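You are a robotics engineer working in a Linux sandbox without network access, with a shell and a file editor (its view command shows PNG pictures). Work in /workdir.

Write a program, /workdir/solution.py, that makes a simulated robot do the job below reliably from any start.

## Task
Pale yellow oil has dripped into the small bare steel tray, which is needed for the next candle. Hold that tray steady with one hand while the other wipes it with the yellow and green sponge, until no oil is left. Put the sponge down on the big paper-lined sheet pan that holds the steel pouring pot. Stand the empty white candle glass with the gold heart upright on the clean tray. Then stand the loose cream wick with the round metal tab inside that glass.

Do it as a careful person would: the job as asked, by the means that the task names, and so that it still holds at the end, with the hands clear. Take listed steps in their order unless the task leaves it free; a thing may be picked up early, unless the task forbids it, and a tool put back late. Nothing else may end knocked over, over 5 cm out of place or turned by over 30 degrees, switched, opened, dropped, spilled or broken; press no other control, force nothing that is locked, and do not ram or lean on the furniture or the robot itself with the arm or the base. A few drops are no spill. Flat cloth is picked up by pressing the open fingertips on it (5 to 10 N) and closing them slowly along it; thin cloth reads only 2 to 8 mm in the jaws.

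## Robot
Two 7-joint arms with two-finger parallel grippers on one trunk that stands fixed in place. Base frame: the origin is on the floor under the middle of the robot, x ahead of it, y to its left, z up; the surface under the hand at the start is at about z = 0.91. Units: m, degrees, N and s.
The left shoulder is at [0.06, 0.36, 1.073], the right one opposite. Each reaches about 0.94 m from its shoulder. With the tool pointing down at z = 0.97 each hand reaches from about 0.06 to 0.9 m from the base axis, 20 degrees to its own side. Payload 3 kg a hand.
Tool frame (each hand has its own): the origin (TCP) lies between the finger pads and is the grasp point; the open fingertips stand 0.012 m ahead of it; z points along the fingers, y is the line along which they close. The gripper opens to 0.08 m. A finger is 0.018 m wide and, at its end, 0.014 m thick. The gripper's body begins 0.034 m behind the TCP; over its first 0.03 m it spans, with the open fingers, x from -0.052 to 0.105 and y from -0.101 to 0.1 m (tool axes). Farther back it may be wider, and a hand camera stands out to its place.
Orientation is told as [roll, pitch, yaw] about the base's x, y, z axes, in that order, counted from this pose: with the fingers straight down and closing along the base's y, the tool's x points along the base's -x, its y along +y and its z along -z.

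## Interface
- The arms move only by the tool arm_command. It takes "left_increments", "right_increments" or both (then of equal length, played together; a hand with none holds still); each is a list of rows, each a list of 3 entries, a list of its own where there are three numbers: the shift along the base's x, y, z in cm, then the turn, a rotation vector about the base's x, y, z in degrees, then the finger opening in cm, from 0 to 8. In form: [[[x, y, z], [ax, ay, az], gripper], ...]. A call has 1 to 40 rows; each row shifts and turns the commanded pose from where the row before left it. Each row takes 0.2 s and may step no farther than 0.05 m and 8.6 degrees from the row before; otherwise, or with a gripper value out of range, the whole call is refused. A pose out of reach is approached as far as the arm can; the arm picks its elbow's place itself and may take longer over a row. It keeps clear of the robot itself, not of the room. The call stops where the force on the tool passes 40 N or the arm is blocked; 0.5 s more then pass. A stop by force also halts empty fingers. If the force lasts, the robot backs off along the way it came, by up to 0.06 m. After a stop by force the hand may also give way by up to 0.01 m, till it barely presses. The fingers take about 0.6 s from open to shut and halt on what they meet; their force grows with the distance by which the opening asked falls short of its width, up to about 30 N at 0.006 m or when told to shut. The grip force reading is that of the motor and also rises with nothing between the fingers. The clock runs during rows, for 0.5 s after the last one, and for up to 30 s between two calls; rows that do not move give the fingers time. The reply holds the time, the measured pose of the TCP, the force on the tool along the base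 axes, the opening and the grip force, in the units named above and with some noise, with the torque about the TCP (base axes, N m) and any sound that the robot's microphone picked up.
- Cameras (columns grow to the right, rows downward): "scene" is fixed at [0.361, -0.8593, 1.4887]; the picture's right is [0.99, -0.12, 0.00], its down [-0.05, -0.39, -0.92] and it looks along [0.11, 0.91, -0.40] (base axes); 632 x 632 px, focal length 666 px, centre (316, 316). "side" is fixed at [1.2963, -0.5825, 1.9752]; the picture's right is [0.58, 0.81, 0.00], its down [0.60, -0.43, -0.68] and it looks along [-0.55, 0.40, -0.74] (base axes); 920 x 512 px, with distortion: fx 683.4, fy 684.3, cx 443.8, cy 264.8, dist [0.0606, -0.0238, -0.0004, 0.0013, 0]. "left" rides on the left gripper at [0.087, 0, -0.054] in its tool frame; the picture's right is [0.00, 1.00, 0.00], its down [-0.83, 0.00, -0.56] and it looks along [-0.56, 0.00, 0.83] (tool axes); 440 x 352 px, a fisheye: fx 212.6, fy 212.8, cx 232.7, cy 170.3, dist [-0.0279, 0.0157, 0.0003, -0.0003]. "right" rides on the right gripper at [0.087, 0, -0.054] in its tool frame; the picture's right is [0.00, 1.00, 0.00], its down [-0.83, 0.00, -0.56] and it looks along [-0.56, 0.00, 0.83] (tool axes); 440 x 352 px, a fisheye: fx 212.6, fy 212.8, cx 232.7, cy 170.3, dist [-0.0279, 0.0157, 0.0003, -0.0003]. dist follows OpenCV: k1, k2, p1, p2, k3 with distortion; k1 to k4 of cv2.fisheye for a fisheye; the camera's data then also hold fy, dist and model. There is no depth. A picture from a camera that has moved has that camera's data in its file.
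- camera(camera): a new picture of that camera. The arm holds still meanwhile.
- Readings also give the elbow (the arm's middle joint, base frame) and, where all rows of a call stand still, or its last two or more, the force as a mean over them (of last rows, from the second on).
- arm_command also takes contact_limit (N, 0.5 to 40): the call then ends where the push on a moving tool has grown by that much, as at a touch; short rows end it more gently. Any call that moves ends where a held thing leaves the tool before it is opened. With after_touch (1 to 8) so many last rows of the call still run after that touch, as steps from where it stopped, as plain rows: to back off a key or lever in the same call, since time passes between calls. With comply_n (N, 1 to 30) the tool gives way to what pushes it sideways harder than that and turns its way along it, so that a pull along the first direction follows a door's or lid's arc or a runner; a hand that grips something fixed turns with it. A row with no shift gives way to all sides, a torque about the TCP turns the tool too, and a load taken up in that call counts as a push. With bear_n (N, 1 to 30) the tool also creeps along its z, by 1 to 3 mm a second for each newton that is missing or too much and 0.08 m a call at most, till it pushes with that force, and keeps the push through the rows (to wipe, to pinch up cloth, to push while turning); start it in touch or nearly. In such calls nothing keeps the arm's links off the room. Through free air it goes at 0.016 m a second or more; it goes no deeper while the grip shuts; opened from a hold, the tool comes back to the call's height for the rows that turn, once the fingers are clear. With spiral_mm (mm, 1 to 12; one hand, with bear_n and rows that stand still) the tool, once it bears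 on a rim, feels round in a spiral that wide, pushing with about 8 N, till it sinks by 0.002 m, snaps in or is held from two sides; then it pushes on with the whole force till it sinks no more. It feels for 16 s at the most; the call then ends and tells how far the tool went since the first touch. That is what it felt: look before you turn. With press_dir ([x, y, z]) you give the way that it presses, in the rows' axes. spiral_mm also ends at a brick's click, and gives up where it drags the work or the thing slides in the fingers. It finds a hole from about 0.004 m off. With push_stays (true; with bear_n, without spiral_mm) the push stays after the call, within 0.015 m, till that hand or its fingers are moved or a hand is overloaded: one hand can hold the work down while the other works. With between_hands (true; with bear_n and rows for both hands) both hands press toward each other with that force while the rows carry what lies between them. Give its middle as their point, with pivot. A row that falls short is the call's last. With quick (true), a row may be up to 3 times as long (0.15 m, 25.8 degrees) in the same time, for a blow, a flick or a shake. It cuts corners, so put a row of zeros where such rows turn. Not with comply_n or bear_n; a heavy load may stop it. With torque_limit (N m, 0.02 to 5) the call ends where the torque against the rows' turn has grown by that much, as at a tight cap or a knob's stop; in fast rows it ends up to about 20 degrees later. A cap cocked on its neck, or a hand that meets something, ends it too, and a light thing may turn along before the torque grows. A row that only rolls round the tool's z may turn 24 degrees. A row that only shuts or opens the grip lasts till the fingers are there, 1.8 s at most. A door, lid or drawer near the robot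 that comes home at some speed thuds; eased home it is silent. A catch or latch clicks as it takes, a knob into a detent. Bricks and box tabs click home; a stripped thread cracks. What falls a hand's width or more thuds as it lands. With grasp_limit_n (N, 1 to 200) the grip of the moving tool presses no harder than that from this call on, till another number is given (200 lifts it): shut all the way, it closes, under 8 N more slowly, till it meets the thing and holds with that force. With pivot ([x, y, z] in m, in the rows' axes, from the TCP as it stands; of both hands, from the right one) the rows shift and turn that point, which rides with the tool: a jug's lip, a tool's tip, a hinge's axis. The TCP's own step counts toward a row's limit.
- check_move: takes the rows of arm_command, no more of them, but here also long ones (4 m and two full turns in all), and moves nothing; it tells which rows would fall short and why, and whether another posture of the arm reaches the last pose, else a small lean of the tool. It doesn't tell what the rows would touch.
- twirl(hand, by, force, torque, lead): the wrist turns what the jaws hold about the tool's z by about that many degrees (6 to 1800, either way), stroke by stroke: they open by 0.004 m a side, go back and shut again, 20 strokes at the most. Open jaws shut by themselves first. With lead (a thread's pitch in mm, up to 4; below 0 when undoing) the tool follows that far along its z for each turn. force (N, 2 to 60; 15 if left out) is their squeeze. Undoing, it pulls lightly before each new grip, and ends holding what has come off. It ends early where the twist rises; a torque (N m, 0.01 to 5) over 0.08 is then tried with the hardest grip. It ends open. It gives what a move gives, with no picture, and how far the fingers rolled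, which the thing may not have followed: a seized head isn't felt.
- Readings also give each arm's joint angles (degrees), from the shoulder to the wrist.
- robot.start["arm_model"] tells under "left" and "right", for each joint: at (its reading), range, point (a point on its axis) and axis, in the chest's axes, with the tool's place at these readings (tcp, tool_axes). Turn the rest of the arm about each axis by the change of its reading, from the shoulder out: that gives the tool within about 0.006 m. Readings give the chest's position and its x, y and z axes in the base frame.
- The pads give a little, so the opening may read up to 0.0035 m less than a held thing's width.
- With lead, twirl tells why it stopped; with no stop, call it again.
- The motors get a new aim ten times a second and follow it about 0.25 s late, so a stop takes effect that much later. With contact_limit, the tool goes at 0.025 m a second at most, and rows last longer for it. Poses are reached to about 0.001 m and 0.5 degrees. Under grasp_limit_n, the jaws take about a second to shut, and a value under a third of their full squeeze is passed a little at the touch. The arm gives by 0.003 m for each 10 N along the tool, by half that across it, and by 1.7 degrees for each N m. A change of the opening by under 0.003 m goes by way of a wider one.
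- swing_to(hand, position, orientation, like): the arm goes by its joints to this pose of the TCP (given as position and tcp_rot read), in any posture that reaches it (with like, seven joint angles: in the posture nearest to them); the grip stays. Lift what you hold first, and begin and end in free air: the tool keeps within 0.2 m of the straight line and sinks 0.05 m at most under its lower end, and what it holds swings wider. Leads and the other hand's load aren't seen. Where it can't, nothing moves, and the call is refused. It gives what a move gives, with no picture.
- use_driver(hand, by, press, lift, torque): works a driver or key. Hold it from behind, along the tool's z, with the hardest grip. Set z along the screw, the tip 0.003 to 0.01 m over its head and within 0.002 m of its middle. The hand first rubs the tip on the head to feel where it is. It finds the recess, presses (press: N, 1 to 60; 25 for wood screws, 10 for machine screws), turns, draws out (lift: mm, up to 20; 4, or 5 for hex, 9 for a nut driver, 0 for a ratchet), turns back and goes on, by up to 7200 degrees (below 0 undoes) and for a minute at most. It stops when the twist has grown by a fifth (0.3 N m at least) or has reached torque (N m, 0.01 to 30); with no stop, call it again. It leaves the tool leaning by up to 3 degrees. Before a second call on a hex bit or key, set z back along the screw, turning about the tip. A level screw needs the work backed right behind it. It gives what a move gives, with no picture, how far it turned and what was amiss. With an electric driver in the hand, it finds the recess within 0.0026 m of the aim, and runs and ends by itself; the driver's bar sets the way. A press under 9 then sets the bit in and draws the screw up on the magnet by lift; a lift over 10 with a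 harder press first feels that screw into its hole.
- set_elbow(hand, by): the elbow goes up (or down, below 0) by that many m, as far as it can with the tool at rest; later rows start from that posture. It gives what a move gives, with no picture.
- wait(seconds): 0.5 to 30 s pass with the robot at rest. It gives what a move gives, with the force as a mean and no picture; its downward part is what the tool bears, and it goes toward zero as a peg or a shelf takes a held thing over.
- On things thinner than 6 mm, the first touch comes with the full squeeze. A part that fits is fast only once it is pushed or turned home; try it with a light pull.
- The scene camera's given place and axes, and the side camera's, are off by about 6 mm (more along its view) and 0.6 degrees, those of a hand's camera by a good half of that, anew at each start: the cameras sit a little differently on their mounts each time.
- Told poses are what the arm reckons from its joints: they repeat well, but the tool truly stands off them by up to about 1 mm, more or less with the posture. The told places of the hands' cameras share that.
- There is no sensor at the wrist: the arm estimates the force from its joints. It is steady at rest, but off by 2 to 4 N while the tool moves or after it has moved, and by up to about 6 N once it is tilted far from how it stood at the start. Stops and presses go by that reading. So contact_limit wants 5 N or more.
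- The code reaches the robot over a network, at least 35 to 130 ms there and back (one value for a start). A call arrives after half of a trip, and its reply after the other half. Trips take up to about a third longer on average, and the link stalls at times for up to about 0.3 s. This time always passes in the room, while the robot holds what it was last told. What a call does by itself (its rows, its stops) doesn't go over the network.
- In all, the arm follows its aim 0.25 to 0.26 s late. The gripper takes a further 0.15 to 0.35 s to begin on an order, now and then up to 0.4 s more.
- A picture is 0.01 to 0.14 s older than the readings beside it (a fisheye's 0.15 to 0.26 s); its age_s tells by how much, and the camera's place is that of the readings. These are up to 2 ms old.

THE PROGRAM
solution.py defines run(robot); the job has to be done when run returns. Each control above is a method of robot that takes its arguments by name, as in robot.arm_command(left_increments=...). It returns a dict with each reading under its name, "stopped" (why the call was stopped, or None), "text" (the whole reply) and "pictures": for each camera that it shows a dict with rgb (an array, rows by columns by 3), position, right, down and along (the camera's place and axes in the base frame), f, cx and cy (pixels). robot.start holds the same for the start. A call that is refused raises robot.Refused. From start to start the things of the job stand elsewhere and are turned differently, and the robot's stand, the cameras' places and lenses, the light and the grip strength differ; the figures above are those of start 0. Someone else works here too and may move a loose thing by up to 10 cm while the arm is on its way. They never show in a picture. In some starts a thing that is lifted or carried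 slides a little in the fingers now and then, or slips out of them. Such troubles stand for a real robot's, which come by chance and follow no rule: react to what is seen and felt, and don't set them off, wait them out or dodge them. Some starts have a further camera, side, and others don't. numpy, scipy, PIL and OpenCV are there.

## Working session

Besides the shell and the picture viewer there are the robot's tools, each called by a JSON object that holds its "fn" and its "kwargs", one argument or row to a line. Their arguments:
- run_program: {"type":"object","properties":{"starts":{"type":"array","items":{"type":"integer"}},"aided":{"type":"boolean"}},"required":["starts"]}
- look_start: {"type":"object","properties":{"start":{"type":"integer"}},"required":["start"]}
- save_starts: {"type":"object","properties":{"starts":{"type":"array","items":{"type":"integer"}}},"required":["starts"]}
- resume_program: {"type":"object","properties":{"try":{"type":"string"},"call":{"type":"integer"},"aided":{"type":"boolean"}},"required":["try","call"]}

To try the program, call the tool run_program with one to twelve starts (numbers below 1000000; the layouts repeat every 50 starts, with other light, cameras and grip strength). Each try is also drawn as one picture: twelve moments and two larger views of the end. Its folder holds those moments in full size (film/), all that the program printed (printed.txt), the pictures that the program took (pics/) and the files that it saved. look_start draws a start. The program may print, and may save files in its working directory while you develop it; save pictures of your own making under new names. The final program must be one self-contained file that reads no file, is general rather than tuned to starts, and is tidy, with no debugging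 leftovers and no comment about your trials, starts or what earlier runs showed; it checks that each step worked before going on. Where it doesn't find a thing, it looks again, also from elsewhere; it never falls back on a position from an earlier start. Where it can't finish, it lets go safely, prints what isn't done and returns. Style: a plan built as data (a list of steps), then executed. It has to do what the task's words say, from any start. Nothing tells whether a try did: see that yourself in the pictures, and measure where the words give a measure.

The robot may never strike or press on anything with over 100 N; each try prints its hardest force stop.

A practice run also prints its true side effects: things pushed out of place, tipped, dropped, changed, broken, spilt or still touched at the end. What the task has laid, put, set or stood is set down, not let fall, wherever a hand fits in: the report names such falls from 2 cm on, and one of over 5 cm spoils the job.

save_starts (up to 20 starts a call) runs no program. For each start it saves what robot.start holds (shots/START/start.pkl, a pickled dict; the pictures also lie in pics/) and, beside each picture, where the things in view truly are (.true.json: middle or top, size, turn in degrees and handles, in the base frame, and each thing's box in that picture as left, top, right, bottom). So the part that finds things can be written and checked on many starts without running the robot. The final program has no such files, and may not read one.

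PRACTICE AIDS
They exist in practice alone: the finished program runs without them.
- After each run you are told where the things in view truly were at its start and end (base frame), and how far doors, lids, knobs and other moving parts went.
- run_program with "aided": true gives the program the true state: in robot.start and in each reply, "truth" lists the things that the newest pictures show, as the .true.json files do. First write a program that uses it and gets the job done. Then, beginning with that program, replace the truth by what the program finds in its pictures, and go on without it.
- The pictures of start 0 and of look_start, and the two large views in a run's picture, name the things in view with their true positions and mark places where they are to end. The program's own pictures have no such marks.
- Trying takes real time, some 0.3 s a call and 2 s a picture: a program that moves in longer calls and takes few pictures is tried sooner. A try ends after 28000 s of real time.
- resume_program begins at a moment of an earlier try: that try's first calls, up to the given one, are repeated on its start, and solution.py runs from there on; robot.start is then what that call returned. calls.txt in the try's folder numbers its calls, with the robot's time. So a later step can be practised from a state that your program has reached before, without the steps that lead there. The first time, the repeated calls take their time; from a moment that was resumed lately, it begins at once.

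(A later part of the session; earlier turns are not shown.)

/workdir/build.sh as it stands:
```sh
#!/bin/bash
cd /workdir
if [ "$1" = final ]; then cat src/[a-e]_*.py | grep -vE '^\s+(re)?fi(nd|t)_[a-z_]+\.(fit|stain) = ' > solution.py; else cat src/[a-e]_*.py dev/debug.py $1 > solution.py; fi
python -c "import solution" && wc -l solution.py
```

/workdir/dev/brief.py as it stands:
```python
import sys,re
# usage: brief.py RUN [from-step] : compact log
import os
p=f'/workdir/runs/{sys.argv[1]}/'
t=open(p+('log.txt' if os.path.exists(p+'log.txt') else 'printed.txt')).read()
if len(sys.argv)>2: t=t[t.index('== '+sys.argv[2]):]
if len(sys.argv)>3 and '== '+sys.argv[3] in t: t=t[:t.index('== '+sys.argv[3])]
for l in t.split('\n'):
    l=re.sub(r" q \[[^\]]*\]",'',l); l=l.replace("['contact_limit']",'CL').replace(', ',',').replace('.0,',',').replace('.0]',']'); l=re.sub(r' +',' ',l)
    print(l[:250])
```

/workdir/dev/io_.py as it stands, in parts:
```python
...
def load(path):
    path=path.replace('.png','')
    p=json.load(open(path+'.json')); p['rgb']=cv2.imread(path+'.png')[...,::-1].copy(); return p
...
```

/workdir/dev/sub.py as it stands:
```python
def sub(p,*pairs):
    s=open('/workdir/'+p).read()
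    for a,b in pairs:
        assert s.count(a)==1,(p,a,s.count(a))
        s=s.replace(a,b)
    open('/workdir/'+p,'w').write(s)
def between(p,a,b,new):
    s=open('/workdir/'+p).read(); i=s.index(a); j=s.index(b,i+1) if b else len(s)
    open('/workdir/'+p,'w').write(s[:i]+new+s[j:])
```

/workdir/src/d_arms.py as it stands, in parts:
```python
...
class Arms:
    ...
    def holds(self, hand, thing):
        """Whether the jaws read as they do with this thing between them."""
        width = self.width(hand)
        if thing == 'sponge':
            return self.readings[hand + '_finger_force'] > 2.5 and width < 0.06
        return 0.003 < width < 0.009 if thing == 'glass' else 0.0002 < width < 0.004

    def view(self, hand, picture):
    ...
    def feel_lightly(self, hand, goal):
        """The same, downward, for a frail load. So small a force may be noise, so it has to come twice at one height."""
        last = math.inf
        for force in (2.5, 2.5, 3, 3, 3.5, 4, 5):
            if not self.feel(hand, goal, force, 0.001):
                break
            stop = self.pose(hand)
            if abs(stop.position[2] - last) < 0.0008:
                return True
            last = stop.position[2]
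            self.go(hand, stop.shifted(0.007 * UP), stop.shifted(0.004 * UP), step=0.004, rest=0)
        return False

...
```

```bash
cd /workdir; python dev/brief.py 040_start66 take_wick | tail -n +12 | cut -c1-220 | head -110
```

```text
fault: wick let go in hand_wick_over at [0.7015,-0.08,1.0185]
 123.9 r n14 [0.7012,-0.0803,1.0185] [-14,-3,0] e228.5 F [-0.9,0.6,-1.9] w 0.0 24.0 
 123.9 l n12 [0.3994,0.4242,1.2185] [-54,-8,2] e391.0 F [0,0.1,0.8] w 0.0402 0.0 
stand the wick in the glass: the wick has left the right hand
 125.0 r n2 [0.7009,-0.0803,1.0403] [-14,-3,0] e0.4 F [-0.6,0.9,-2.4] w 0.0 24.2 
== take_wick_out_of_glass t=125.0 sp[0.651,-0.143,0.929] y0.945 t tr[0.429,0.136,0.915] y62.0 t0 gl[0.435,0.133,0.957] y-75.0 t0 wi[0.747,-0.104,0.918] y85.0 t93 gl[0.718,0.093,0.956] y-91.0 t0
 129.2 l n9 [0.4276,0.0889,1.1252] [-31,0,0] e0.8 F [-0.8,0.3,1.3] w 0.0402 0.1 
 129.2 r n16 [0.3809,-0.5001,1.2206] [45,-0,-0] e1.1 F [0.5,0.8,-0.7] w 0.0 23.7 
 130.8 l n3 [0.4729,0.1669,1.1246] [-31,-0,-0] e0.4 F [-0.9,-0.7,-0.2] w 0.0402 0.0 
 130.8 r n1 [0.3799,-0.5,1.2199] [45,0,0] e0.1 F [-0.6,0.8,-1.2] w 0.0 24.3 
 > find_glass [18,19] [0.4347,0.1315] fit [0.81,-0.26] 
 > find_wick_in_glass [18,19] None fit [0.11,0.14] 
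== take_wick t=130.8 sp[0.651,-0.143,0.929] y0.945 t tr[0.429,0.136,0.915] y62.0 t0 gl[0.435,0.133,0.957] y-75.0 t0 wi[0.747,-0.104,0.918] y85.0 t93 gl[0.718,0.093,0.956] y-91.0 t0
 137.8 r n14 [0.6804,-0.0796,1.1495] [10,5,-0] e1.2 F [-0.2,0,-0.2] w 0.0242 0.1 
 137.8 l n9 [0.3802,0.5001,1.2204] [-45,0,0] e0.5 F [-0.5,-1.2,0] w 0.0402 0.0 
 > find_lying_wick [20] tab[0.6709,-0.1019,0.9215] z[0.99,-0.1,-0.05] x[0.09,0.98,-0.16] mid[0.7463,-0.1058,0.917] fit [0.81,0.81,0.81,0.6,0.6,0.6] 
 140.2 r n3 [0.6996,-0.0998,1.0359] [6,-3,0] e0.6 F [-2,0.9,-2.2] w 0.0242 0.1 
 140.2 l n1 [0.3801,0.4999,1.2197] [-45,-0,0] e0.3 F [0.2,-0.3,-0.2] w 0.0402 0.0 
 > find_lying_wick [21] tab[0.6722,-0.1011,0.9215] z[0.99,-0.11,-0.05] x[0.1,0.98,-0.16] mid[0.7475,-0.1054,0.917] fit [0.81,0.81,0.61,0.61,0.53,0.52] 
 141.8 r n3 [0.7014,-0.0986,0.9627] [6,-3,0] e1.1 F [-0.8,0.8,-1.7] w 0.0242 0.0 
 144.7 r n12 [0.7004,-0.0985,0.9298] [6,-3,0] e11.8 F [1.2,1,1.2] w 0.0242 0.1 CL stopped in row 11 (right hand): touch,as far along as the tool got 
 144.7 r n0 [0.7004,-0.0985,0.9298] [6,-3,0] e0.0 F [1.2,1,1.2] w 0.0242 0.1 stopped in row 11 (right hand): touch,as far along as the tool got 
 146.2 r n0 [0.7001,-0.0986,0.9294] [6,-3,0] e0.5 F [0.7,0.6,0] w 0.0012 33.7 
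 147.6 r n3 [0.7001,-0.0987,0.9762] [6,-3,0] e0.5 F [-0.7,-0.1,-1.9] w 0.0012 34.2 
== hand_wick_over t=147.6 sp[0.631,-0.157,0.934] y0.956 t tr[0.429,0.136,0.915] y62.0 t0 gl[0.435,0.133,0.957] y-75.0 t0 wi[0.744,-0.108,0.965] y83.0 t93 gl[0.717,0.092,0.956] y-91.0 t0
 152.0 r n18 [0.4801,-0.12,1.0594] [117,-45,-0] e0.6 F [-0.7,0,-3] w 0.0012 34.7 
 152.0 l n12 [0.4601,0.0462,1.211] [-76,-52,-12] e0.8 F [2.3,2,3.3] w 0.0402 0.0 
 153.6 l n3 [0.51,0.0099,1.1447] [-76,-52,-12] e0.7 F [1.3,0.2,3.9] w 0.0402 0.0 
 155.3 l n3 [0.4103,0.003,1.1577] [-76,-52,-12] e0.6 F [2.3,0.8,3.3] w 0.0402 0.0 
 > refit_wick [22,23] z[-0.137,0.767,0.627] fit [0.39,0.14,-6.65,-3.32,-0.39,-0.95,-10.18] T[([0.474,-0.079,1.08],51)]
 157.9 l n7 [0.4611,-0.0337,1.1203] [-94,-50,0] e0.9 F [1.8,0.1,2.9] w 0.0402 0.1 
 161.0 l n0 [0.4601,-0.035,1.12] [-94,-50,0] e1.7 F [-0.1,-2,3.1] w 0.002 34.2 
 162.2 r n0 [0.4808,-0.1197,1.0594] [117,-45,0] e1.0 F [0.9,-0.9,-2.7] w 0.03 0.1 
 163.4 r n3 [0.4959,-0.1515,1.0947] [117,-45,0] e1.0 F [1.2,0.4,-1.3] w 0.03 0.1 
== hang_wick_over_glass t=163.4 sp[0.631,-0.157,0.934] y0.956 t tr[0.429,0.136,0.915] y62.0 t0 gl[0.435,0.133,0.957] y-75.0 t0 wi[0.474,-0.078,1.079] y-171.0 t51 gl[0.717,0.092,0.956] y-91.0 t0
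fault: wick let go in hang_wick_over_glass at [0.4455,0.0066,1.1598]
 168.8 l n12 [0.4456,0.0064,1.16] [-66,-25,-5] e42.1 F [2,-0.1,1.1] w 0.0 26.5 
 168.8 r n8 [0.4347,-0.1383,1.1297] [85,-50,-0] e29.7 F [1,0.4,-3.6] w 0.0796 0.0 
stand the wick in the glass: the wick has left the left hand
== take_wick_out_of_glass t=168.8 sp[0.631,-0.157,0.934] y0.956 t tr[0.429,0.136,0.915] y62.0 t0 gl[0.435,0.133,0.957] y-75.0 t0 wi[0.405,0,0.915] y53.0 t93 gl[0.717,0.092,0.956] y-91.0 t0
 171.7 l n6 [0.4237,0.0848,1.1257] [-32,0,-0] e1.0 F [-0.5,0.1,-0.4] w 0.0 26.9 
 171.7 r n10 [0.3797,-0.4992,1.2199] [45,-0,-0] e0.9 F [-0.5,0.8,0.3] w 0.0796 0.0 
 173.4 l n3 [0.471,0.1625,1.1245] [-31,0,-0] e0.6 F [-0.1,-0.2,0.7] w 0.0 26.5 
 173.4 r n1 [0.3806,-0.5009,1.2201] [45,0,-0] e1.1 F [-1.3,0.1,-1.1] w 0.0796 0.1 
 > find_glass [24,25] [0.435,0.1318] fit [0.81,-0.26] 
 > find_wick_in_glass [24,25] None fit [0.12,0.15] 
== take_wick t=173.4 sp[0.631,-0.157,0.934] y0.956 t tr[0.429,0.136,0.915] y62.0 t0 gl[0.435,0.133,0.957] y-75.0 t0 wi[0.405,0,0.915] y53.0 t93 gl[0.717,0.092,0.956] y-91.0 t0
 179.7 r n13 [0.4256,0.0066,1.1502] [10,5,0] e0.3 F [-0.5,0.5,-1.4] w 0.0238 0.0 
 179.7 l n10 [0.3797,0.5003,1.2203] [-45,0,0] e0.5 F [-0.4,-0.3,0.9] w 0.0 26.5 
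 > find_lying_wick [26] tab[0.4633,-0.0489,0.9215] z[-0.81,0.59,-0.05] x[0.59,0.79,-0.16] mid[0.4046,-0.0015,0.917] fit [0.69,0.69,0.58,0.55,0.48,0.43] 
 184.3 r n15 [0.4439,-0.0286,1.0355] [132,-3,-0] e0.8 F [0.5,0.3,-1.2] w 0.0238 0.1 
 184.3 l n1 [0.3807,0.4991,1.2204] [-45,0,0] e1.2 F [-0.8,0.2,0.5] w 0.0 26.6 
 > find_lying_wick [27] tab[0.4657,-0.0466,0.9215] z[-0.8,0.59,-0.05] x[0.59,0.79,-0.16] mid[0.4073,0.0013,0.917] fit [0.71,0.54,0.51,0.48,0.47,0.38] 
 186.0 r n3 [0.4466,-0.0248,0.9624] [132,-3,0] e0.9 F [0.3,-0.6,0.3] w 0.0238 0.0 
 189.1 r n12 [0.4466,-0.0258,0.9229] [131,-3,0] e4.9 F [-0.9,1.4,-0.1] w 0.0238 0.0 CL stopped in row 12 (right hand): touch,as far along as the tool got 
 189.1 r n0 [0.4466,-0.0258,0.9229] [131,-3,0] e0.0 F [-0.9,1.4,-0.1] w 0.0238 0.0 stopped in row 12 (right hand): touch,as far along as the tool got 
 190.6 r n0 [0.4466,-0.0258,0.9229] [131,-3,0] e0.0 F [-0.9,1.1,-0.4] w 0.0016 34.0 
 192.0 r n4 [0.4467,-0.0263,0.9756] [131,-3,0] e0.9 F [0.6,0.8,-1.7] w 0.0016 33.7 
== hand_wick_over t=192.0 sp[0.631,-0.157,0.934] y0.956 t tr[0.429,0.136,0.915] y62.0 t0 gl[0.435,0.133,0.957] y-75.0 t0 wi[0.406,0.001,0.969] y54.0 t91 gl[0.717,0.092,0.956] y-91.0 t0
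 195.4 r n13 [0.4795,-0.1202,1.0609] [63,-45,0] e1.0 F [-0.6,1.9,-2.5] w 0.0016 33.8 
 195.4 l n12 [0.4988,0.0467,1.2106] [-104,-52,12] e0.6 F [2.6,1.8,3.7] w 0.0402 0.1 
 197.0 l n3 [0.5502,0.0028,1.1575] [-104,-52,12] e0.7 F [2.6,0.9,3.3] w 0.0402 0.1 
 198.8 l n3 [0.4505,0.0098,1.144] [-104,-52,12] e0.4 F [2.5,0.8,2.9] w 0.0402 0.0 
 > refit_wick [28,29] z[0.122,0.771,0.625] fit [0.4,-0.5,2.27,-0.23,1.06,-2.2,11.56] T[([0.486,-0.079,1.087],51)]
 201.4 l n7 [0.4967,-0.0336,1.1219] [-85,-51,-1] e0.2 F [2.1,1.4,3.4] w 0.0402 0.0 
 202.8 l n0 [0.4972,-0.0332,1.1219] [-84,-50,-1] e0.6 F [3.2,2,3.4] w 0.002 34.3 
 204.1 r n0 [0.4791,-0.1203,1.0606] [62,-45,0] e0.0 F [-0.4,2.4,-3.6] w 0.0304 0.1 
 205.3 r n3 [0.4631,-0.1512,1.0963] [62,-45,0] e0.4 F [1.4,3.4,-3.1] w 0.0304 0.1 
== hang_wick_over_glass t=205.3 sp[0.631,-0.157,0.934] y0.956 t tr[0.429,0.136,0.915] y62.0 t0 gl[0.435,0.133,0.957] y-75.0 t0 wi[0.485,-0.08,1.087] y-3.0 t51 gl[0.717,0.092,0.956] y-91.0 t0
 208.4 l n11 [0.4398,0.0586,1.1609] [-40,-0,10] e1.1 F [-0.8,-0.5,-0.5] w 0.0016 34.5 
 208.4 r n7 [0.4354,-0.1384,1.0999] [86,-50,-0] e0.5 F [0.8,0.9,-2.3] w 0.08 0.0 
 210.2 l n5 [0.4396,0.1385,1.1592] [-31,0,10] e0.9 F [-1.2,-0.7,0.7] w 0.0016 34.7 
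 > refit_wick [30] z[-0.003,0.004,1] fit [0.43,-2.07,0.77,-5.23,-0.46,-0.29,-0.64] T[([0.438,0.133,1.1],2)]
 > find_glass [30] [0.4336,0.1322] fit [0.82,-0.37] 
 212.3 r n4 [0.4335,0.0119,1.0696] [85,-50,0] e0.5 F [0.2,0.6,-2.8] w 0.08 0.0 
 > refit_wick [31] z[0.019,-0.008,1] fit [0.4,2.36,-3.79,2.28,1.43,0.03,3.65] T[([0.438,0.133,1.1],2)]
 214.1 r n4 [0.4358,-0.1378,1.1] [85,-50,0] e0.9 F [0.9,2.9,-2.2] w 0.08 0.0 
== stand_wick_in_glass t=214.1 sp[0.631,-0.157,0.934] y0.956 t tr[0.429,0.136,0.915] y62.0 t0 gl[0.435,0.133,0.957] y-75.0 t0 wi[0.438,0.133,1.1] y61.0 t2 gl[0.717,0.092,0.956] y-91.0 t0
 216.0 l n5 [0.4372,0.1397,1.0812] [-31,-1,10] e0.5 F [-0.8,-0.3,0.5] w 0.0016 33.8 
 > refit_wick [32] z[-0.002,-0.008,1] fit [0.47,-2.64,-0.56,-0.28,0.05,-0.29,0.08] T[([0.437,0.134,1.022],1)]
 > find_glass [32] [0.4348,0.1309] fit [0.83,-0.28] 
 217.4 l n1 [0.4338,0.1295,1.072] [-32,-1,14] e0.4 F [-0.6,0.1,-0.2] w 0.0016 34.0 
 220.1 l n25 [0.4343,0.1296,1.0639] [-31,-1,14] e16.7 F [-0.4,0.3,1] w 0.0016 33.5 CL stopped in row 10 (left hand): touch,as far along as the tool got 
 221.3 l n3 [0.4344,0.1297,1.0681] [-31,-1,14] e0.2 F [-0.9,-1.4,1.5] w 0.0016 34.2 
 223.4 l n21 [0.4344,0.1293,1.0636] [-31,-1,14] e16.4 F [-0.3,-0.3,0.8] w 0.0016 33.8 CL stopped in row 7 (left hand): touch,as far along as the tool got 
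 224.7 l n0 [0.4344,0.1292,1.0635] [-31,-1,14] e0.1 F [-0.3,0,0.3] w 0.0051 0.0 
 226.0 l n0 [0.4344,0.1292,1.0635] [-31,-1,14] e0.0 F [-0.3,-0.1,0.3] w 0.0101 0.0 
 227.3 l n0 [0.4344,0.1292,1.0635] [-31,-1,14] e0.0 F [-0.3,0.1,0.3] w 0.0133 0.1 
 228.7 l n0 [0.4344,0.1292,1.0635] [-31,-1,14] e0.0 F [-0.2,0.5,0.2] w 0.016 0.1 
 229.7 l n0 [0.4344,0.1292,1.0635] [-31,-1,14] e0.0 F [-0.3,0.7,0.5] w 0.0203 0.1 
 231.0 l n0 [0.4344,0.1292,1.0635] [-31,-1,14] e0.0 F [-0.4,0.5,0.4] w 0.0242 0.1 
 232.4 l n0 [0.4344,0.1292,1.0635] [-31,-1,14] e0.0 F [-0.3,0.5,0.2] w 0.0281 0.1 
 233.7 l n0 [0.4344,0.1292,1.0635] [-31,-1,14] e0.0 F [-0.2,0.7,0.3] w 0.0312 0.0 
 235.0 l n0 [0.4344,0.1292,1.0635] [-31,-1,14] e0.0 F [-0.1,0.7,0.2] w 0.0351 0.1 
 236.3 l n0 [0.4344,0.1292,1.0635] [-31,-1,14] e0.0 F [-0.3,0.9,0.3] w 0.039 0.0 
 237.7 l n0 [0.4344,0.1292,1.0635] [-31,-1,14] e0.0 F [-0.1,0.8,0.1] w 0.0421 0.0 
 239.1 l n4 [0.4275,0.1198,1.1121] [-31,-1,14] e0.4 F [-0.5,1.3,0.4] w 0.0421 0.1 
== check_wick_in_glass t=239.1 sp[0.631,-0.157,0.934] y0.956 t tr[0.429,0.136,0.915] y62.0 t0 gl[0.435,0.132,0.957] y-76.0 t0 wi[0.437,0.13,1.005] y60.0 t0 gl[0.717,0.092,0.956] y-91.0 t0
 242.2 l n2 [0.4242,0.0845,1.1249] [-32,-0,0] e0.2 F [0.7,-0.7,1] w 0.0421 0.0 
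 242.2 r n11 [0.3791,-0.4999,1.2197] [45,-0,0] e1.0 F [-1,0.6,-2] w 0.08 0.0 
 243.8 l n3 [0.4708,0.1617,1.1245] [-32,0,-0] e0.6 F [0.4,0.2,0.2] w 0.0421 0.0 
 243.8 r n1 [0.3807,-0.4999,1.2203] [45,0,-0] e0.8 F [-0.7,-0.1,-1.1] w 0.08 0.1 
 > find_glass [33,34] [0.4345,0.1311] fit [0.81,-0.33] 
 > find_wick_in_glass [33,34] tab[0.4332,0.1258,0.928] z[0,0,1] x[0.43,0.9,0] mid[0.4349,0.1294,1.0035] fit [0.47,0.25] 
== put_back t=243.8 sp[0.631,-0.157,0.934] y0.956 t tr[0.429,0.136,0.915] y62.0 t0 gl[0.435,0.132,0.957] y-76.0 t0 wi[0.437,0.13,1.005] y60.0 t0 gl[0.717,0.092,0.956] y-91.0 t0
== clear_hands t=243.8 sp[0.631,-0.157,0.934] y0.956 t tr[0.429,0.136,0.915] y62.0 t0 gl[0.435,0.132,0.957] y-76.0 t0 wi[0.437,0.13,1.005] y60.0 t0 gl[0.717,0.092,0.956] y-91.0 t0
 250.2 l n11 [0.3791,0.4998,1.2202] [-45,-0,0] e0.9 F [0,0.7,1] w 0.0421 0.0 
 250.2 r n1 [0.3797,-0.5,1.2202] [45,-0,0] e0.4 F [-1.3,-0.4,-0.4] w 0.08 0.0 
Done.
END t 250.2
```

```bash
cd /workdir; python dev/brief.py 040_start61 take_wick | cut -c1-220 | head -90
```

```text
== take_wick_out_of_glass t=96.2 sp[0.744,-0.092,0.929] y0.945 t tr[0.52,0.18,0.915] y-90.0 t0 gl[0.515,0.185,0.957] y-82.0 t0 wi[0.849,-0.027,0.918] y-91.0 t93 gl[0.818,0.143,0.956] y-91.0 t0
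== take_wick t=96.2 sp[0.744,-0.092,0.929] y0.945 t tr[0.52,0.18,0.915] y-90.0 t0 gl[0.515,0.185,0.957] y-82.0 t0 wi[0.849,-0.027,0.918] y-91.0 t93 gl[0.818,0.143,0.956] y-91.0 t0
 98.9 r n8 [0.7818,-0.0362,1.0359] [-13,-7,0] e0.4 F [2.4,-0.3,-1] w 0.0241 0.1 
 98.9 l n5 [0.3799,0.5009,1.2195] [-45,-0,0] e1.0 F [0.4,0.6,-0.5] w 0.0399 0.2 
 > find_lying_wick [17] tab[0.7765,-0.021,0.9215] z[1,-0.02,-0.05] x[-0.03,-0.99,-0.16] mid[0.8517,-0.0265,0.917] fit [0.84,0.84,0.84,0.51,0.47,0.44] 
 100.6 r n3 [0.8043,-0.0268,0.9618] [-13,-7,-0] e0.4 F [0,-0.3,-0.5] w 0.0241 0.0 
 103.5 r n11 [0.8044,-0.0274,0.9269] [-13,-7,0] e8.9 F [0.6,0.9,-0.9] w 0.0241 0.0 CL stopped in row 11 (right hand): touch,as far along as the tool got 
 104.2 r n1 [0.8044,-0.0273,0.927] [-14,-7,0] e0.5 F [0.6,0.6,-1.4] w 0.0241 0.6 
 105.8 r n0 [0.8044,-0.0274,0.927] [-14,-7,0] e0.1 F [0.6,0.7,-1.8] w 0.0013 28.1 
 106.9 r n3 [0.793,-0.0315,0.9755] [-14,-7,-0] e0.8 F [0.5,-1.1,-1.9] w 0.0013 28.2 
== hand_wick_over t=106.9 sp[0.744,-0.092,0.929] y0.945 t tr[0.52,0.18,0.915] y-90.0 t0 gl[0.515,0.185,0.957] y-82.0 t0 wi[0.839,-0.028,0.967] y-90.0 t93 gl[0.818,0.143,0.956] y-91.0 t0
fault: wick let go in hand_wick_over at [0.7893,-0.033,0.9973]
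 110.9 r n14 [0.7894,-0.0327,0.9973] [-14,-7,-0] e327.5 F [1.6,-0.6,-2.4] w 0.0 19.6 
 110.9 l n12 [0.3905,0.4635,1.2179] [-50,-5,1] e425.6 F [-1,0.9,1.7] w 0.0399 0.1 
stand the wick in the glass: the wick has left the right hand
 112.0 r n3 [0.7827,-0.0361,1.0399] [-14,-7,-0] e0.4 F [0,-0.3,-1.5] w 0.0 19.8 
== take_wick_out_of_glass t=112.0 sp[0.744,-0.092,0.929] y0.945 t tr[0.52,0.18,0.915] y-90.0 t0 gl[0.515,0.185,0.957] y-82.0 t0 wi[0.834,-0.056,0.918] y84.0 t92 gl[0.818,0.143,0.956] y-91.0 t0
 116.5 l n9 [0.5146,0.1428,1.1251] [-20,-0,0] e0.6 F [0.2,0.5,2.1] w 0.0399 0.1 
 116.5 r n18 [0.3793,-0.501,1.2203] [45,0,0] e1.3 F [0.6,-0.7,-0.7] w 0.0 19.4 
 118.0 l n3 [0.546,0.2281,1.1253] [-20,0,0] e0.4 F [0.4,-1,1] w 0.0399 0.0 
 118.0 r n1 [0.3803,-0.4998,1.2207] [45,-0,0] e0.8 F [0.3,-0.2,-1.3] w 0.0 19.9 
 > find_glass [18,19] [0.512,0.1815] fit [0.8,-0.47] 
 > find_wick_in_glass [18,19] None fit [0.13,0.15] 
== take_wick t=118.0 sp[0.744,-0.092,0.929] y0.945 t tr[0.52,0.18,0.915] y-90.0 t0 gl[0.515,0.185,0.957] y-82.0 t0 wi[0.834,-0.056,0.918] y84.0 t92 gl[0.818,0.143,0.956] y-91.0 t0
 124.8 r n14 [0.7053,-0.0617,1.1508] [10,5,0] e1.0 F [0,0,-1.7] w 0.0241 0.0 
 124.8 l n9 [0.3801,0.4999,1.2194] [-45,-0,-0] e0.6 F [1,1.5,0.1] w 0.0399 0.0 
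 > find_lying_wick [20] tab[0.7598,-0.05,0.9215] z[0.99,-0.12,-0.05] x[0.11,0.98,-0.16] mid[0.8351,-0.0548,0.917] fit [0.68,0.6,0.54,0.54,0.54,0.37] 
 127.2 r n4 [0.7781,-0.0513,1.0349] [5,-3,-0] e1.3 F [1.2,0.9,-2.2] w 0.0241 0.0 
 > find_lying_wick [21] tab[0.7602,-0.0487,0.9215] z[0.99,-0.12,-0.05] x[0.11,0.98,-0.16] mid[0.8355,-0.0538,0.917] fit [0.8,0.8,0.61,0.61,0.6,0.4] 
 128.9 r n3 [0.789,-0.0468,0.9627] [5,-3,0] e0.8 F [1.7,0.8,-2.2] w 0.0241 0.1 
 131.4 r n12 [0.7897,-0.0457,0.9396] [5,-3,-0] e21.6 F [1.2,1.4,2.3] w 0.0238 0.1 CL stopped in row 10 (right hand): touch,as far along as the tool got 
 132.7 r n3 [0.8007,-0.0525,1.0336] [6,-8,0] e2.8 F [3,-1,-1.4] w 0.0198 0.1 
 > find_lying_wick [22] tab[0.7594,-0.0485,0.9215] z[0.99,-0.13,-0.05] x[0.12,0.98,-0.16] mid[0.8347,-0.0543,0.917] fit [0.8,0.8,0.74,0.58,0.58,0.58] 
 134.4 r n3 [0.8203,-0.0436,0.962] [4,-9,0] e0.1 F [2.4,-0.6,-1] w 0.0198 0.1 
 137.1 r n11 [0.8207,-0.0432,0.9274] [5,-9,0] e9.4 F [3.3,0,-0.1] w 0.0198 0.0 CL stopped in row 11 (right hand): touch,as far along as the tool got 
 137.1 r n0 [0.8207,-0.0432,0.9274] [5,-9,0] e0.0 F [3.3,0,-0.1] w 0.0198 0.0 stopped in row 11 (right hand): touch,as far along as the tool got 
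 142.8 r n0 [0.8206,-0.0432,0.9275] [5,-9,0] e0.1 F [3.2,0.5,-0.6] w 0.0036 11.3 
 144.0 r n3 [0.8122,-0.047,0.9756] [5,-9,0] e0.4 F [1.2,-0.7,-1.7] w 0.0036 11.5 
== hand_wick_over t=144.0 sp[0.733,-0.099,0.929] y0.945 t tr[0.52,0.18,0.915] y-90.0 t0 gl[0.515,0.185,0.957] y-82.0 t0 wi[0.827,-0.053,0.969] y95.0 t90 gl[0.818,0.142,0.956] y-91.0 t0
 148.2 r n17 [0.4805,-0.1206,1.0599] [117,-45,0] e0.8 F [2.6,0.2,-2.2] w 0.004 28.0 
 148.2 l n12 [0.468,0.0324,1.1745] [-78,-58,-10] e0.9 F [1.4,3.7,-0.4] w 0.0399 0.0 
stand the wick in the glass: the wick has left the right hand
== take_wick_out_of_glass t=148.2 sp[0.733,-0.099,0.929] y0.945 t tr[0.52,0.18,0.915] y-90.0 t0 gl[0.515,0.185,0.957] y-82.0 t0 wi[0.481,-0.103,1.063] y-175.0 t54 gl[0.818,0.142,0.956] y-91.0 t0
 151.5 l n11 [0.509,0.1342,1.1253] [-22,-0,-0] e0.5 F [0.2,0.3,1.8] w 0.0399 0.0 
 151.5 r n13 [0.3803,-0.5,1.2198] [45,0,0] e0.4 F [0.8,0.9,-2.4] w 0.0059 28.4 
 152.9 l n3 [0.5434,0.2182,1.1257] [-21,0,0] e1.2 F [-1.4,-1.4,1] w 0.0399 0.0 
 152.9 r n1 [0.3807,-0.4999,1.22] [45,0,0] e0.7 F [0.7,0.5,-2] w 0.0059 27.9 
 > find_glass [23,24] [0.5097,0.1821] fit [0.82,-0.32] 
 > find_wick_in_glass [23,24] None fit [0.24,0.15] 
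== take_wick t=152.9 sp[0.733,-0.099,0.929] y0.945 t tr[0.52,0.18,0.915] y-90.0 t0 gl[0.515,0.185,0.957] y-82.0 t0 wi[0.395,-0.494,1.211] y148.0 t99 gl[0.818,0.142,0.956] y-91.0 t0
 158.7 r n10 [0.4602,-0.1207,1.15] [10,5,0] e0.3 F [1.1,-0.5,-1.2] w 0.0241 0.1 
 158.7 l n9 [0.379,0.4998,1.2196] [-45,0,0] e1.1 F [-0.3,0.7,0.8] w 0.0399 0.2 
 > find_lying_wick [25] None fit [0.32,0.28,0.27,0.25,0.23,0.22] 
 160.9 r n3 [0.4197,-0.1999,1.1505] [10,5,0] e0.6 F [1.4,0.6,-1.1] w 0.0241 0.2 
 160.9 l n1 [0.3807,0.4989,1.2197] [-45,0,0] e1.3 F [0.1,0.2,0.1] w 0.0399 0.1 
 > find_lying_wick [26] None fit [0.42,0.37,0.36,0.35,0.35,0.33] 
 163.7 r n6 [0.6405,-0.1502,1.1495] [10,5,-0] e0.7 F [2,-1.4,-3.4] w 0.0241 0.0 
 163.7 l n1 [0.3792,0.5011,1.2201] [-45,0,-0] e1.4 F [0.6,1.2,1.5] w 0.0399 0.1 
 > find_lying_wick [27] None fit [0.29,0.29,0.28,0.28,0.27,0.26] 
 167.2 r n9 [0.4196,0.0995,1.1506] [10,5,-0] e0.9 F [1.9,-0.8,-2.9] w 0.0241 0.1 
 167.2 l n1 [0.3804,0.5,1.2204] [-45,-0,-0] e0.6 F [1.1,1,2.1] w 0.0399 0.1 
 > find_lying_wick [28] None fit [0.53,0.5,0.48,0.48,0.41,0.4] 
 169.7 r n5 [0.618,0.0833,1.1495] [10,5,-0] e0.9 F [2,-0.3,-2.6] w 0.0241 0.1 
 169.7 l n1 [0.3803,0.4996,1.2196] [-45,0,0] e0.6 F [0.5,0.6,1] w 0.0399 0.0 
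 > find_lying_wick [29] None fit [0.34,0.34,0.26,0.23,0.2,0.18] 
 172.9 r n7 [0.4607,-0.12,1.0912] [50,5,0] e1.4 F [-0.3,-0.4,-2] w 0.0241 0.1 
 172.9 l n1 [0.3798,0.5,1.2201] [-45,0,0] e0.2 F [-0.2,0.7,0.7] w 0.0399 0.1 
 > find_lying_wick [30] None fit [0.27,0.26,0.25,0.25,0.22,0.16] 
 175.3 r n3 [0.4204,-0.2003,1.0892] [50,5,0] e0.9 F [-0.2,0.7,-1.4] w 0.0241 0.1 
 175.3 l n1 [0.3798,0.5,1.2201] [-45,0,0] e0.2 F [0,0.6,-0.2] w 0.0399 0.0 
 > find_lying_wick [31] None fit [0.31,0.29,0.27,0.27,0.27,0.16] 
 177.9 r n6 [0.6401,-0.1505,1.0897] [50,5,0] e0.6 F [1.1,0,-2.1] w 0.0241 0.0 
 177.9 l n1 [0.3806,0.5001,1.2201] [-45,0,0] e0.6 F [0.3,1.8,1.2] w 0.0399 0.0 
 > find_lying_wick [32] None fit [0.39,0.38,0.3,0.26,0.23,0.15] 
 181.2 r n9 [0.419,0.1007,1.0898] [50,5,-0] e1.2 F [1.3,1.5,-1.8] w 0.0241 0.0 
 181.2 l n1 [0.3797,0.5002,1.2201] [-45,-0,-0] e0.4 F [-0.6,-0.3,0.9] w 0.0399 0.0 
 > find_lying_wick [33] None fit [0.44,0.42,0.42,0.38,0.35,0.34] 
 184.0 r n6 [0.6361,0.096,1.089] [50,5,0] e1.2 F [-0.4,0.6,-2.1] w 0.0241 0.0 
 184.0 l n1 [0.3801,0.5,1.2199] [-45,-0,-0] e0.1 F [-0.3,0.3,1.3] w 0.0399 0.2 
 > find_lying_wick [34] None fit [0.31,0.28,0.25,0.25,0.22,0.21] 
stand the wick in the glass: the wick can't be seen
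== take_wick_out_of_glass t=184.0 sp[0.733,-0.099,0.929] y0.945 t tr[0.52,0.18,0.915] y-90.0 t0 gl[0.515,0.185,0.957] y-82.0 t0 wi[0.13,-0.736,0.005] y152.0 t93 gl[0.818,0.142,0.956] y-91.0 t0
 189.1 l n10 [0.5069,0.1345,1.1245] [-22,0,0] e0.6 F [-0.3,2.4,0.6] w 0.0399 0.0 
 189.1 r n18 [0.3791,-0.4996,1.2211] [45,0,0] e1.5 F [-0.1,-0.1,-1.2] w 0.0241 0.1 
 190.5 l n3 [0.5395,0.2188,1.1252] [-22,-0,-0] e0.8 F [-1,1.2,1.5] w 0.0399 0.0 
 190.5 r n1 [0.3803,-0.4999,1.2203] [45,-0,0] e0.4 F [0,0.2,-0.6] w 0.0241 0.1 
 > find_glass [35,36] [0.5122,0.1822] fit [0.82,-0.41] 
 > find_wick_in_glass [35,36] None fit [0.19,0.15] 
== take_wick t=190.5 sp[0.733,-0.099,0.929] y0.945 t tr[0.52,0.18,0.915] y-90.0 t0 gl[0.515,0.185,0.957] y-82.0 t0 wi[0.13,-0.736,0.005] y152.0 t93 gl[0.818,0.142,0.956] y-91.0 t0
 196.1 r n10 [0.4609,-0.1205,1.1501] [10,5,-0] e0.4 F [1.3,-1.4,-1] w 0.0241 0.0 
```

```bash
cd /workdir; python - <<'E'
import sys; sys.path.insert(0,'dev')
from sub import sub
sub('src/d_arms.py',
 ("        return 0.003 < width < 0.009 if thing == 'glass' else 0.0002 < width < 0.004\n",
  "        return (0.003 if thing == 'glass' else 0.0002) < width < 0.009\n"),
 ('"""The same, downward, for a frail load. So small a force may be noise, so it has to come twice at one height."""',
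  '"""The same for a frail load. So small a force may be noise, so it has to come twice at one height."""'))
E
./build.sh final; awk 'length>120{print FILENAME": "FNR": "length}' solution.py; python -m pyflakes solution.py 2>&1 | head; cat src/a_geometry.py
```

```text
1410 solution.py
python3.13: No module named pyflakes
"""Wipe the oil out of the steel tray, then stand the candle glass on it and the wick in the glass.

Lengths are in metres and angles in degrees. Things are found by laying their known shapes over the
pictures of the hand cameras. The job is the list PLAN at the end of this file.
"""
import math
from collections import namedtuple

import cv2
import numpy as np
from scipy.spatial.transform import Rotation

# ---------------------------------------------------------------- sizes

TABLE_Z = 0.910
FLOOR_Z = 0.913                             # the paper in the pan, and the floor of the tray
WORK_AREA = (0.20, 1.04, -0.50, 0.46)       # where things are looked for: x from, to, y from, to
TRAY_HALF = np.array([0.100, 0.070])
TRAY_FLOOR_HALF = np.array([0.088, 0.059])
PAN_HALF = np.array([0.2275, 0.165])
PAPER_HALF = np.array([0.198, 0.138])
SPONGE_HALF = np.array([0.045, 0.030])
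SPONGE_HEIGHT = 0.032
GLASS_RADIUS, GLASS_HEIGHT, GLASS_FOOT = 0.040, 0.087, 0.014
WICK_LENGTH, TAB_RADIUS = 0.149, 0.0095
WICK_BOW = np.polyfit([0, 0.026, 0.046, 0.066, 0.086, 0.106, 0.126, 0.149],
                      [0, 0.0052, 0.0099, 0.014, 0.0159, 0.0145, 0.0105, 0.0044], 5)

HANDS = ('left', 'right')
SIDE = {'left': 1, 'right': -1}
OTHER = {'left': 'right', 'right': 'left'}
SHOULDER = {hand: np.array([0.06, 0.36 * SIDE[hand], 1.073]) for hand in HANDS}
UPPER_ARM, FOREARM = 0.327, 0.393
UP = np.array([0.0, 0.0, 1.0])
FINGERS_DOWN = np.diag([-1.0, 1.0, -1.0])


# ---------------------------------------------------------------- geometry

def heading(yaw):
    """The level unit vector(s) at this yaw."""
    yaw = np.radians(yaw)
    return np.stack([np.cos(yaw), np.sin(yaw), 0 * yaw], -1)


def bearing(vector):
    return math.degrees(math.atan2(vector[1], vector[0]))


def wrap(angle, period=360):
    return (angle + period / 2) % period - period / 2


def length(vector):
    return float(np.linalg.norm(vector))


def unit(vectors):
    return vectors / (np.linalg.norm(vectors, axis=-1, keepdims=True) + 1e-12)


def turned(rotation_vector):
    return Rotation.from_rotvec(rotation_vector, degrees=True).as_matrix()


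def at_height(point, z):
    return np.array([point[0], point[1], z])


def placed(flat, points):
    """Points (u, v, z) of a thing that lies at flat = (x, y, yaw); flat may be a stack of such."""
    flat, points = np.asarray(flat, float)[..., None, :], np.asarray(points, float)
    cos, sin = np.cos(np.radians(flat[..., 2])), np.sin(np.radians(flat[..., 2]))
    u, v, z = points.T
    return np.stack([flat[..., 0] + cos * u - sin * v, flat[..., 1] + sin * u + cos * v, z + 0 * cos], -1)


def outline(half, z, step=0.008):
    """Points along the sides of a rectangle."""
    us, vs = (np.linspace(-h, h, int(2 * h / step) + 2)[1:-1] for h in half)
    return np.array([[u, s * half[1], z] for u in us for s in (-1, 1)]
                    + [[s * half[0], v, z] for v in vs for s in (-1, 1)])


def filled(half, z, step=0.012):
    """Points all over a rectangle."""
    us, vs = (np.linspace(-h, h, int(2 * h / step) + 2) for h in half)
    return np.array([[u, v, z] for u in us for v in vs])


def grid(area, step):
    """The (x, y) of a raster over the area, with x along the rows."""
    return np.stack(np.meshgrid(np.arange(area[0], area[1], step), np.arange(area[2], area[3], step),
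                                indexing='ij'), -1)


def raised(points, z):
    return np.concatenate([points[..., :2], np.full(points.shape[:-1] + (1,), z)], -1)


def around(point, reach):
    return (point[0] - reach, point[0] + reach, point[1] - reach, point[1] + reach)


def maximise(score, start, spread, rounds=7, count=120):
    """Cross-entropy search. score rates a stack of candidates; returns the best one and its score."""
    random = np.random.default_rng(0)
    best, spread = np.array(start, float), np.array(spread, float)
    for _ in range(rounds):
        candidates = best + spread * random.standard_normal((count, len(best)))
        candidates[0] = best
        scores = score(candidates)
        order = np.argsort(-scores)
        best = candidates[order[0]]
        spread = 0.75 * candidates[order[:max(8, count // 20)]].std(0) + 0.25 * spread
    return best, float(scores[order[0]])


class Pose:
    """A pose of a tool. The yaw isn't wrapped, so it also tells which way round the wrist is wound."""

    def __init__(self, position, yaw=0.0, pitch=0.0, roll=0.0):
        self.position = np.array(position, float)
        self.angles = np.array([yaw, pitch, roll], float)
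        self.axes = Rotation.from_euler('xyz', [roll, pitch, yaw], degrees=True).as_matrix() @ FINGERS_DOWN

    @classmethod
    def from_axes(cls, position, axes, near_yaw):
        roll, pitch, yaw = Rotation.from_matrix(axes @ FINGERS_DOWN).as_euler('xyz', degrees=True)
        return cls(position, near_yaw + wrap(yaw - near_yaw), pitch, roll)

    def at(self, position):
        return Pose(position, *self.angles)

    def shifted(self, shift):
        return self.at(self.position + shift)

    def at_height(self, z):
        return self.at(at_height(self.position, z))

    def backed(self, distance):
        return self.shifted(-distance * self.axes[:, 2])


Frame = namedtuple('Frame', 'position axes')


def relative(frame, base):
    """The frame as seen from the base."""
    return Frame((frame.position - base.position) @ base.axes, base.axes.T @ frame.axes)


def carried(frame, base):
    """Where a frame that rides on the base is in the room."""
    return Frame(base.position + base.axes @ frame.position, base.axes @ frame.axes)


def wick_shape(along):
    """Points of the wick in its own frame: the origin is the tab, z stands on the tab, the wick bows toward x."""
    along = np.asarray(along, float)
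    return np.stack([np.polyval(WICK_BOW, along), 0 * along, along], -1)


def wick_point(wick, along):
    return wick.position + wick.axes @ wick_shape(along)


def wick_direction(wick, along):
    """The direction, toward the tip, of the nearly straight half of the wick that holds this point."""
    start, end = (0.01, 0.066) if along < WICK_LENGTH / 2 else (0.086, WICK_LENGTH)
    return unit(wick_point(wick, end) - wick_point(wick, start))


def lean_of(wick):
    return math.degrees(math.acos(min(wick.axes[2, 2], 1)))


def lying_wicks(flats, bow):
    """The frames of wicks that rest on the tab's edge, the bow and the tip, bowed to the left (1) or the right (-1).

    flats holds the (x, y, yaw) of their middles.
    """
    along = unit(heading(flats[:, 2]) - 0.052 * UP)
    across = bow * heading(flats[:, 2] + 90)
    tabs = raised(flats[:, :2] - WICK_LENGTH / 2 * along[:, :2], FLOOR_Z + TAB_RADIUS - 0.001)
    return Frame(tabs, np.stack([across, np.cross(along, across), along], -1) @ turned(-9 * bow * UP))


def standing_wicks(glass, places):
    """The frames of wicks that stand in the glass. places holds the tab's (x, y) from its middle, and the yaw."""
    return Frame(raised(glass + places[:, :2], FLOOR_Z + GLASS_FOOT + 0.001), turned(places[:, 2:3] * UP))


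def leaning_wicks(glass, places):
    """The same for wicks that lean on the rim toward that yaw. A fourth figure is the wick's turn about itself."""
    tabs, outward = raised(glass + places[:, :2], FLOOR_Z + GLASS_FOOT + 0.004), heading(places[:, 2])
    along = unit(at_height(glass, FLOOR_Z + GLASS_HEIGHT) + (GLASS_RADIUS - 0.004) * outward - tabs)
    across = unit(np.cross(along, outward))
    straight = np.stack([np.cross(across, along), across, along], -1)
    return Frame(tabs, straight @ turned(places[:, 3:] * UP) @ turned([0, -10.4, 0]))      # the bow meets the rim


# ---------------------------------------------------------------- the robot's shape and reach

GRIPPER_BALLS = np.array(
    [[0, y, z, r] for y in np.linspace(-0.078, 0.078, 7) for z, r in ((-0.058, 0.025), (-0.08, 0.03))]
    + [[-0.038, 0, -0.053, 0.02], [-0.038, 0, -0.072, 0.02], [0.094, 0, -0.064, 0.02], [0.06, 0, -0.085, 0.012],
       [0, 0.05, -0.125, 0.035], [0, -0.05, -0.125, 0.035]]
    + [[0, 0, z, 0.05] for z in (-0.125, -0.17, -0.215, -0.26)])
FOREARM_SHARES = (0, 0.15, 0.3, 0.5)


def finger_balls(opening):
    return np.array([[0, s * (opening / 2 + out), z, r] for s in (-1, 1)
                     for out, z, r in ((0.007, 0.003, 0.010), (0.012, -0.009, 0.011), (0.017, -0.022, 0.013))])


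def balls_on(pose, balls):
    return np.c_[pose.position + balls[:, :3] @ pose.axes.T, balls[:, 3]]


def wrist_and_elbow(hand, pose):
    shoulder, along = SHOULDER[hand], pose.axes[:, 2]
    flange, elbow = pose.position - 0.207 * along, shoulder + UPPER_ARM * UP
    for _ in range(3):
        wrist = flange + 0.088 * unit(elbow - flange - along * ((elbow - flange) @ along))
        span, line = min(length(wrist - shoulder), UPPER_ARM + FOREARM), unit(wrist - shoulder)
        ahead = (UPPER_ARM ** 2 - FOREARM ** 2 + span ** 2) / (2 * span)
        elbow = shoulder + ahead * line + math.sqrt(max(UPPER_ARM ** 2 - ahead ** 2, 0)) * unit(UP - line * line[2])
    return wrist, elbow


def spare_reach(hand, pose):
    """How much farther the arm could stretch; below 0 the pose is out of reach."""
    return UPPER_ARM + FOREARM - 0.006 - length(wrist_and_elbow(hand, pose)[0] - SHOULDER[hand])


def within_reach(hand, pose):
    """The pose, drawn toward the shoulder as far as the arm needs."""
    lack = max(0.01 - spare_reach(hand, pose), 0)
    return pose.shifted(1.1 * lack * heading(bearing(SHOULDER[hand] - pose.position)))


def arm_balls(hand, pose, opening):
    """Balls (x, y, z, radius) that fill the fingers, the hand and the forearm."""
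    local = np.vstack([GRIPPER_BALLS, finger_balls(opening)])
    wrist, elbow = wrist_and_elbow(hand, pose)
    forearm = [[*(wrist + t * (elbow - wrist)), 0.075] for t in FOREARM_SHARES]
    return np.vstack([balls_on(pose, local), forearm])


def gap_between(balls, others):
    apart = np.linalg.norm(balls[:, None, :3] - others[None, :, :3], axis=-1)
    return float((apart - balls[:, None, 3] - others[None, :, 3]).min())


def gap_to_posts(balls, posts):
    """The least gap between the balls and upright cylinders (x, y, radius, top)."""
    gaps = [np.hypot(np.maximum(np.hypot(balls[:, 0] - x, balls[:, 1] - y) - radius, 0),
                     np.maximum(balls[:, 2] - top, 0)) - balls[:, 3] for x, y, radius, top in posts]
    return float(np.min(gaps)) if gaps else 1.0


def easy_yaw(hand, point):
    """The yaw in the middle of the wrist's range at this place."""
    return bearing(point - SHOULDER[hand]) - 45 * SIDE[hand]


def wrist_yaw(hand, point, yaw):
    """This yaw as the wrist can take it at that place, or None."""
    turn = wrap(yaw - easy_yaw(hand, point))
    return easy_yaw(hand, point) + turn if abs(turn) < 140 else None
```

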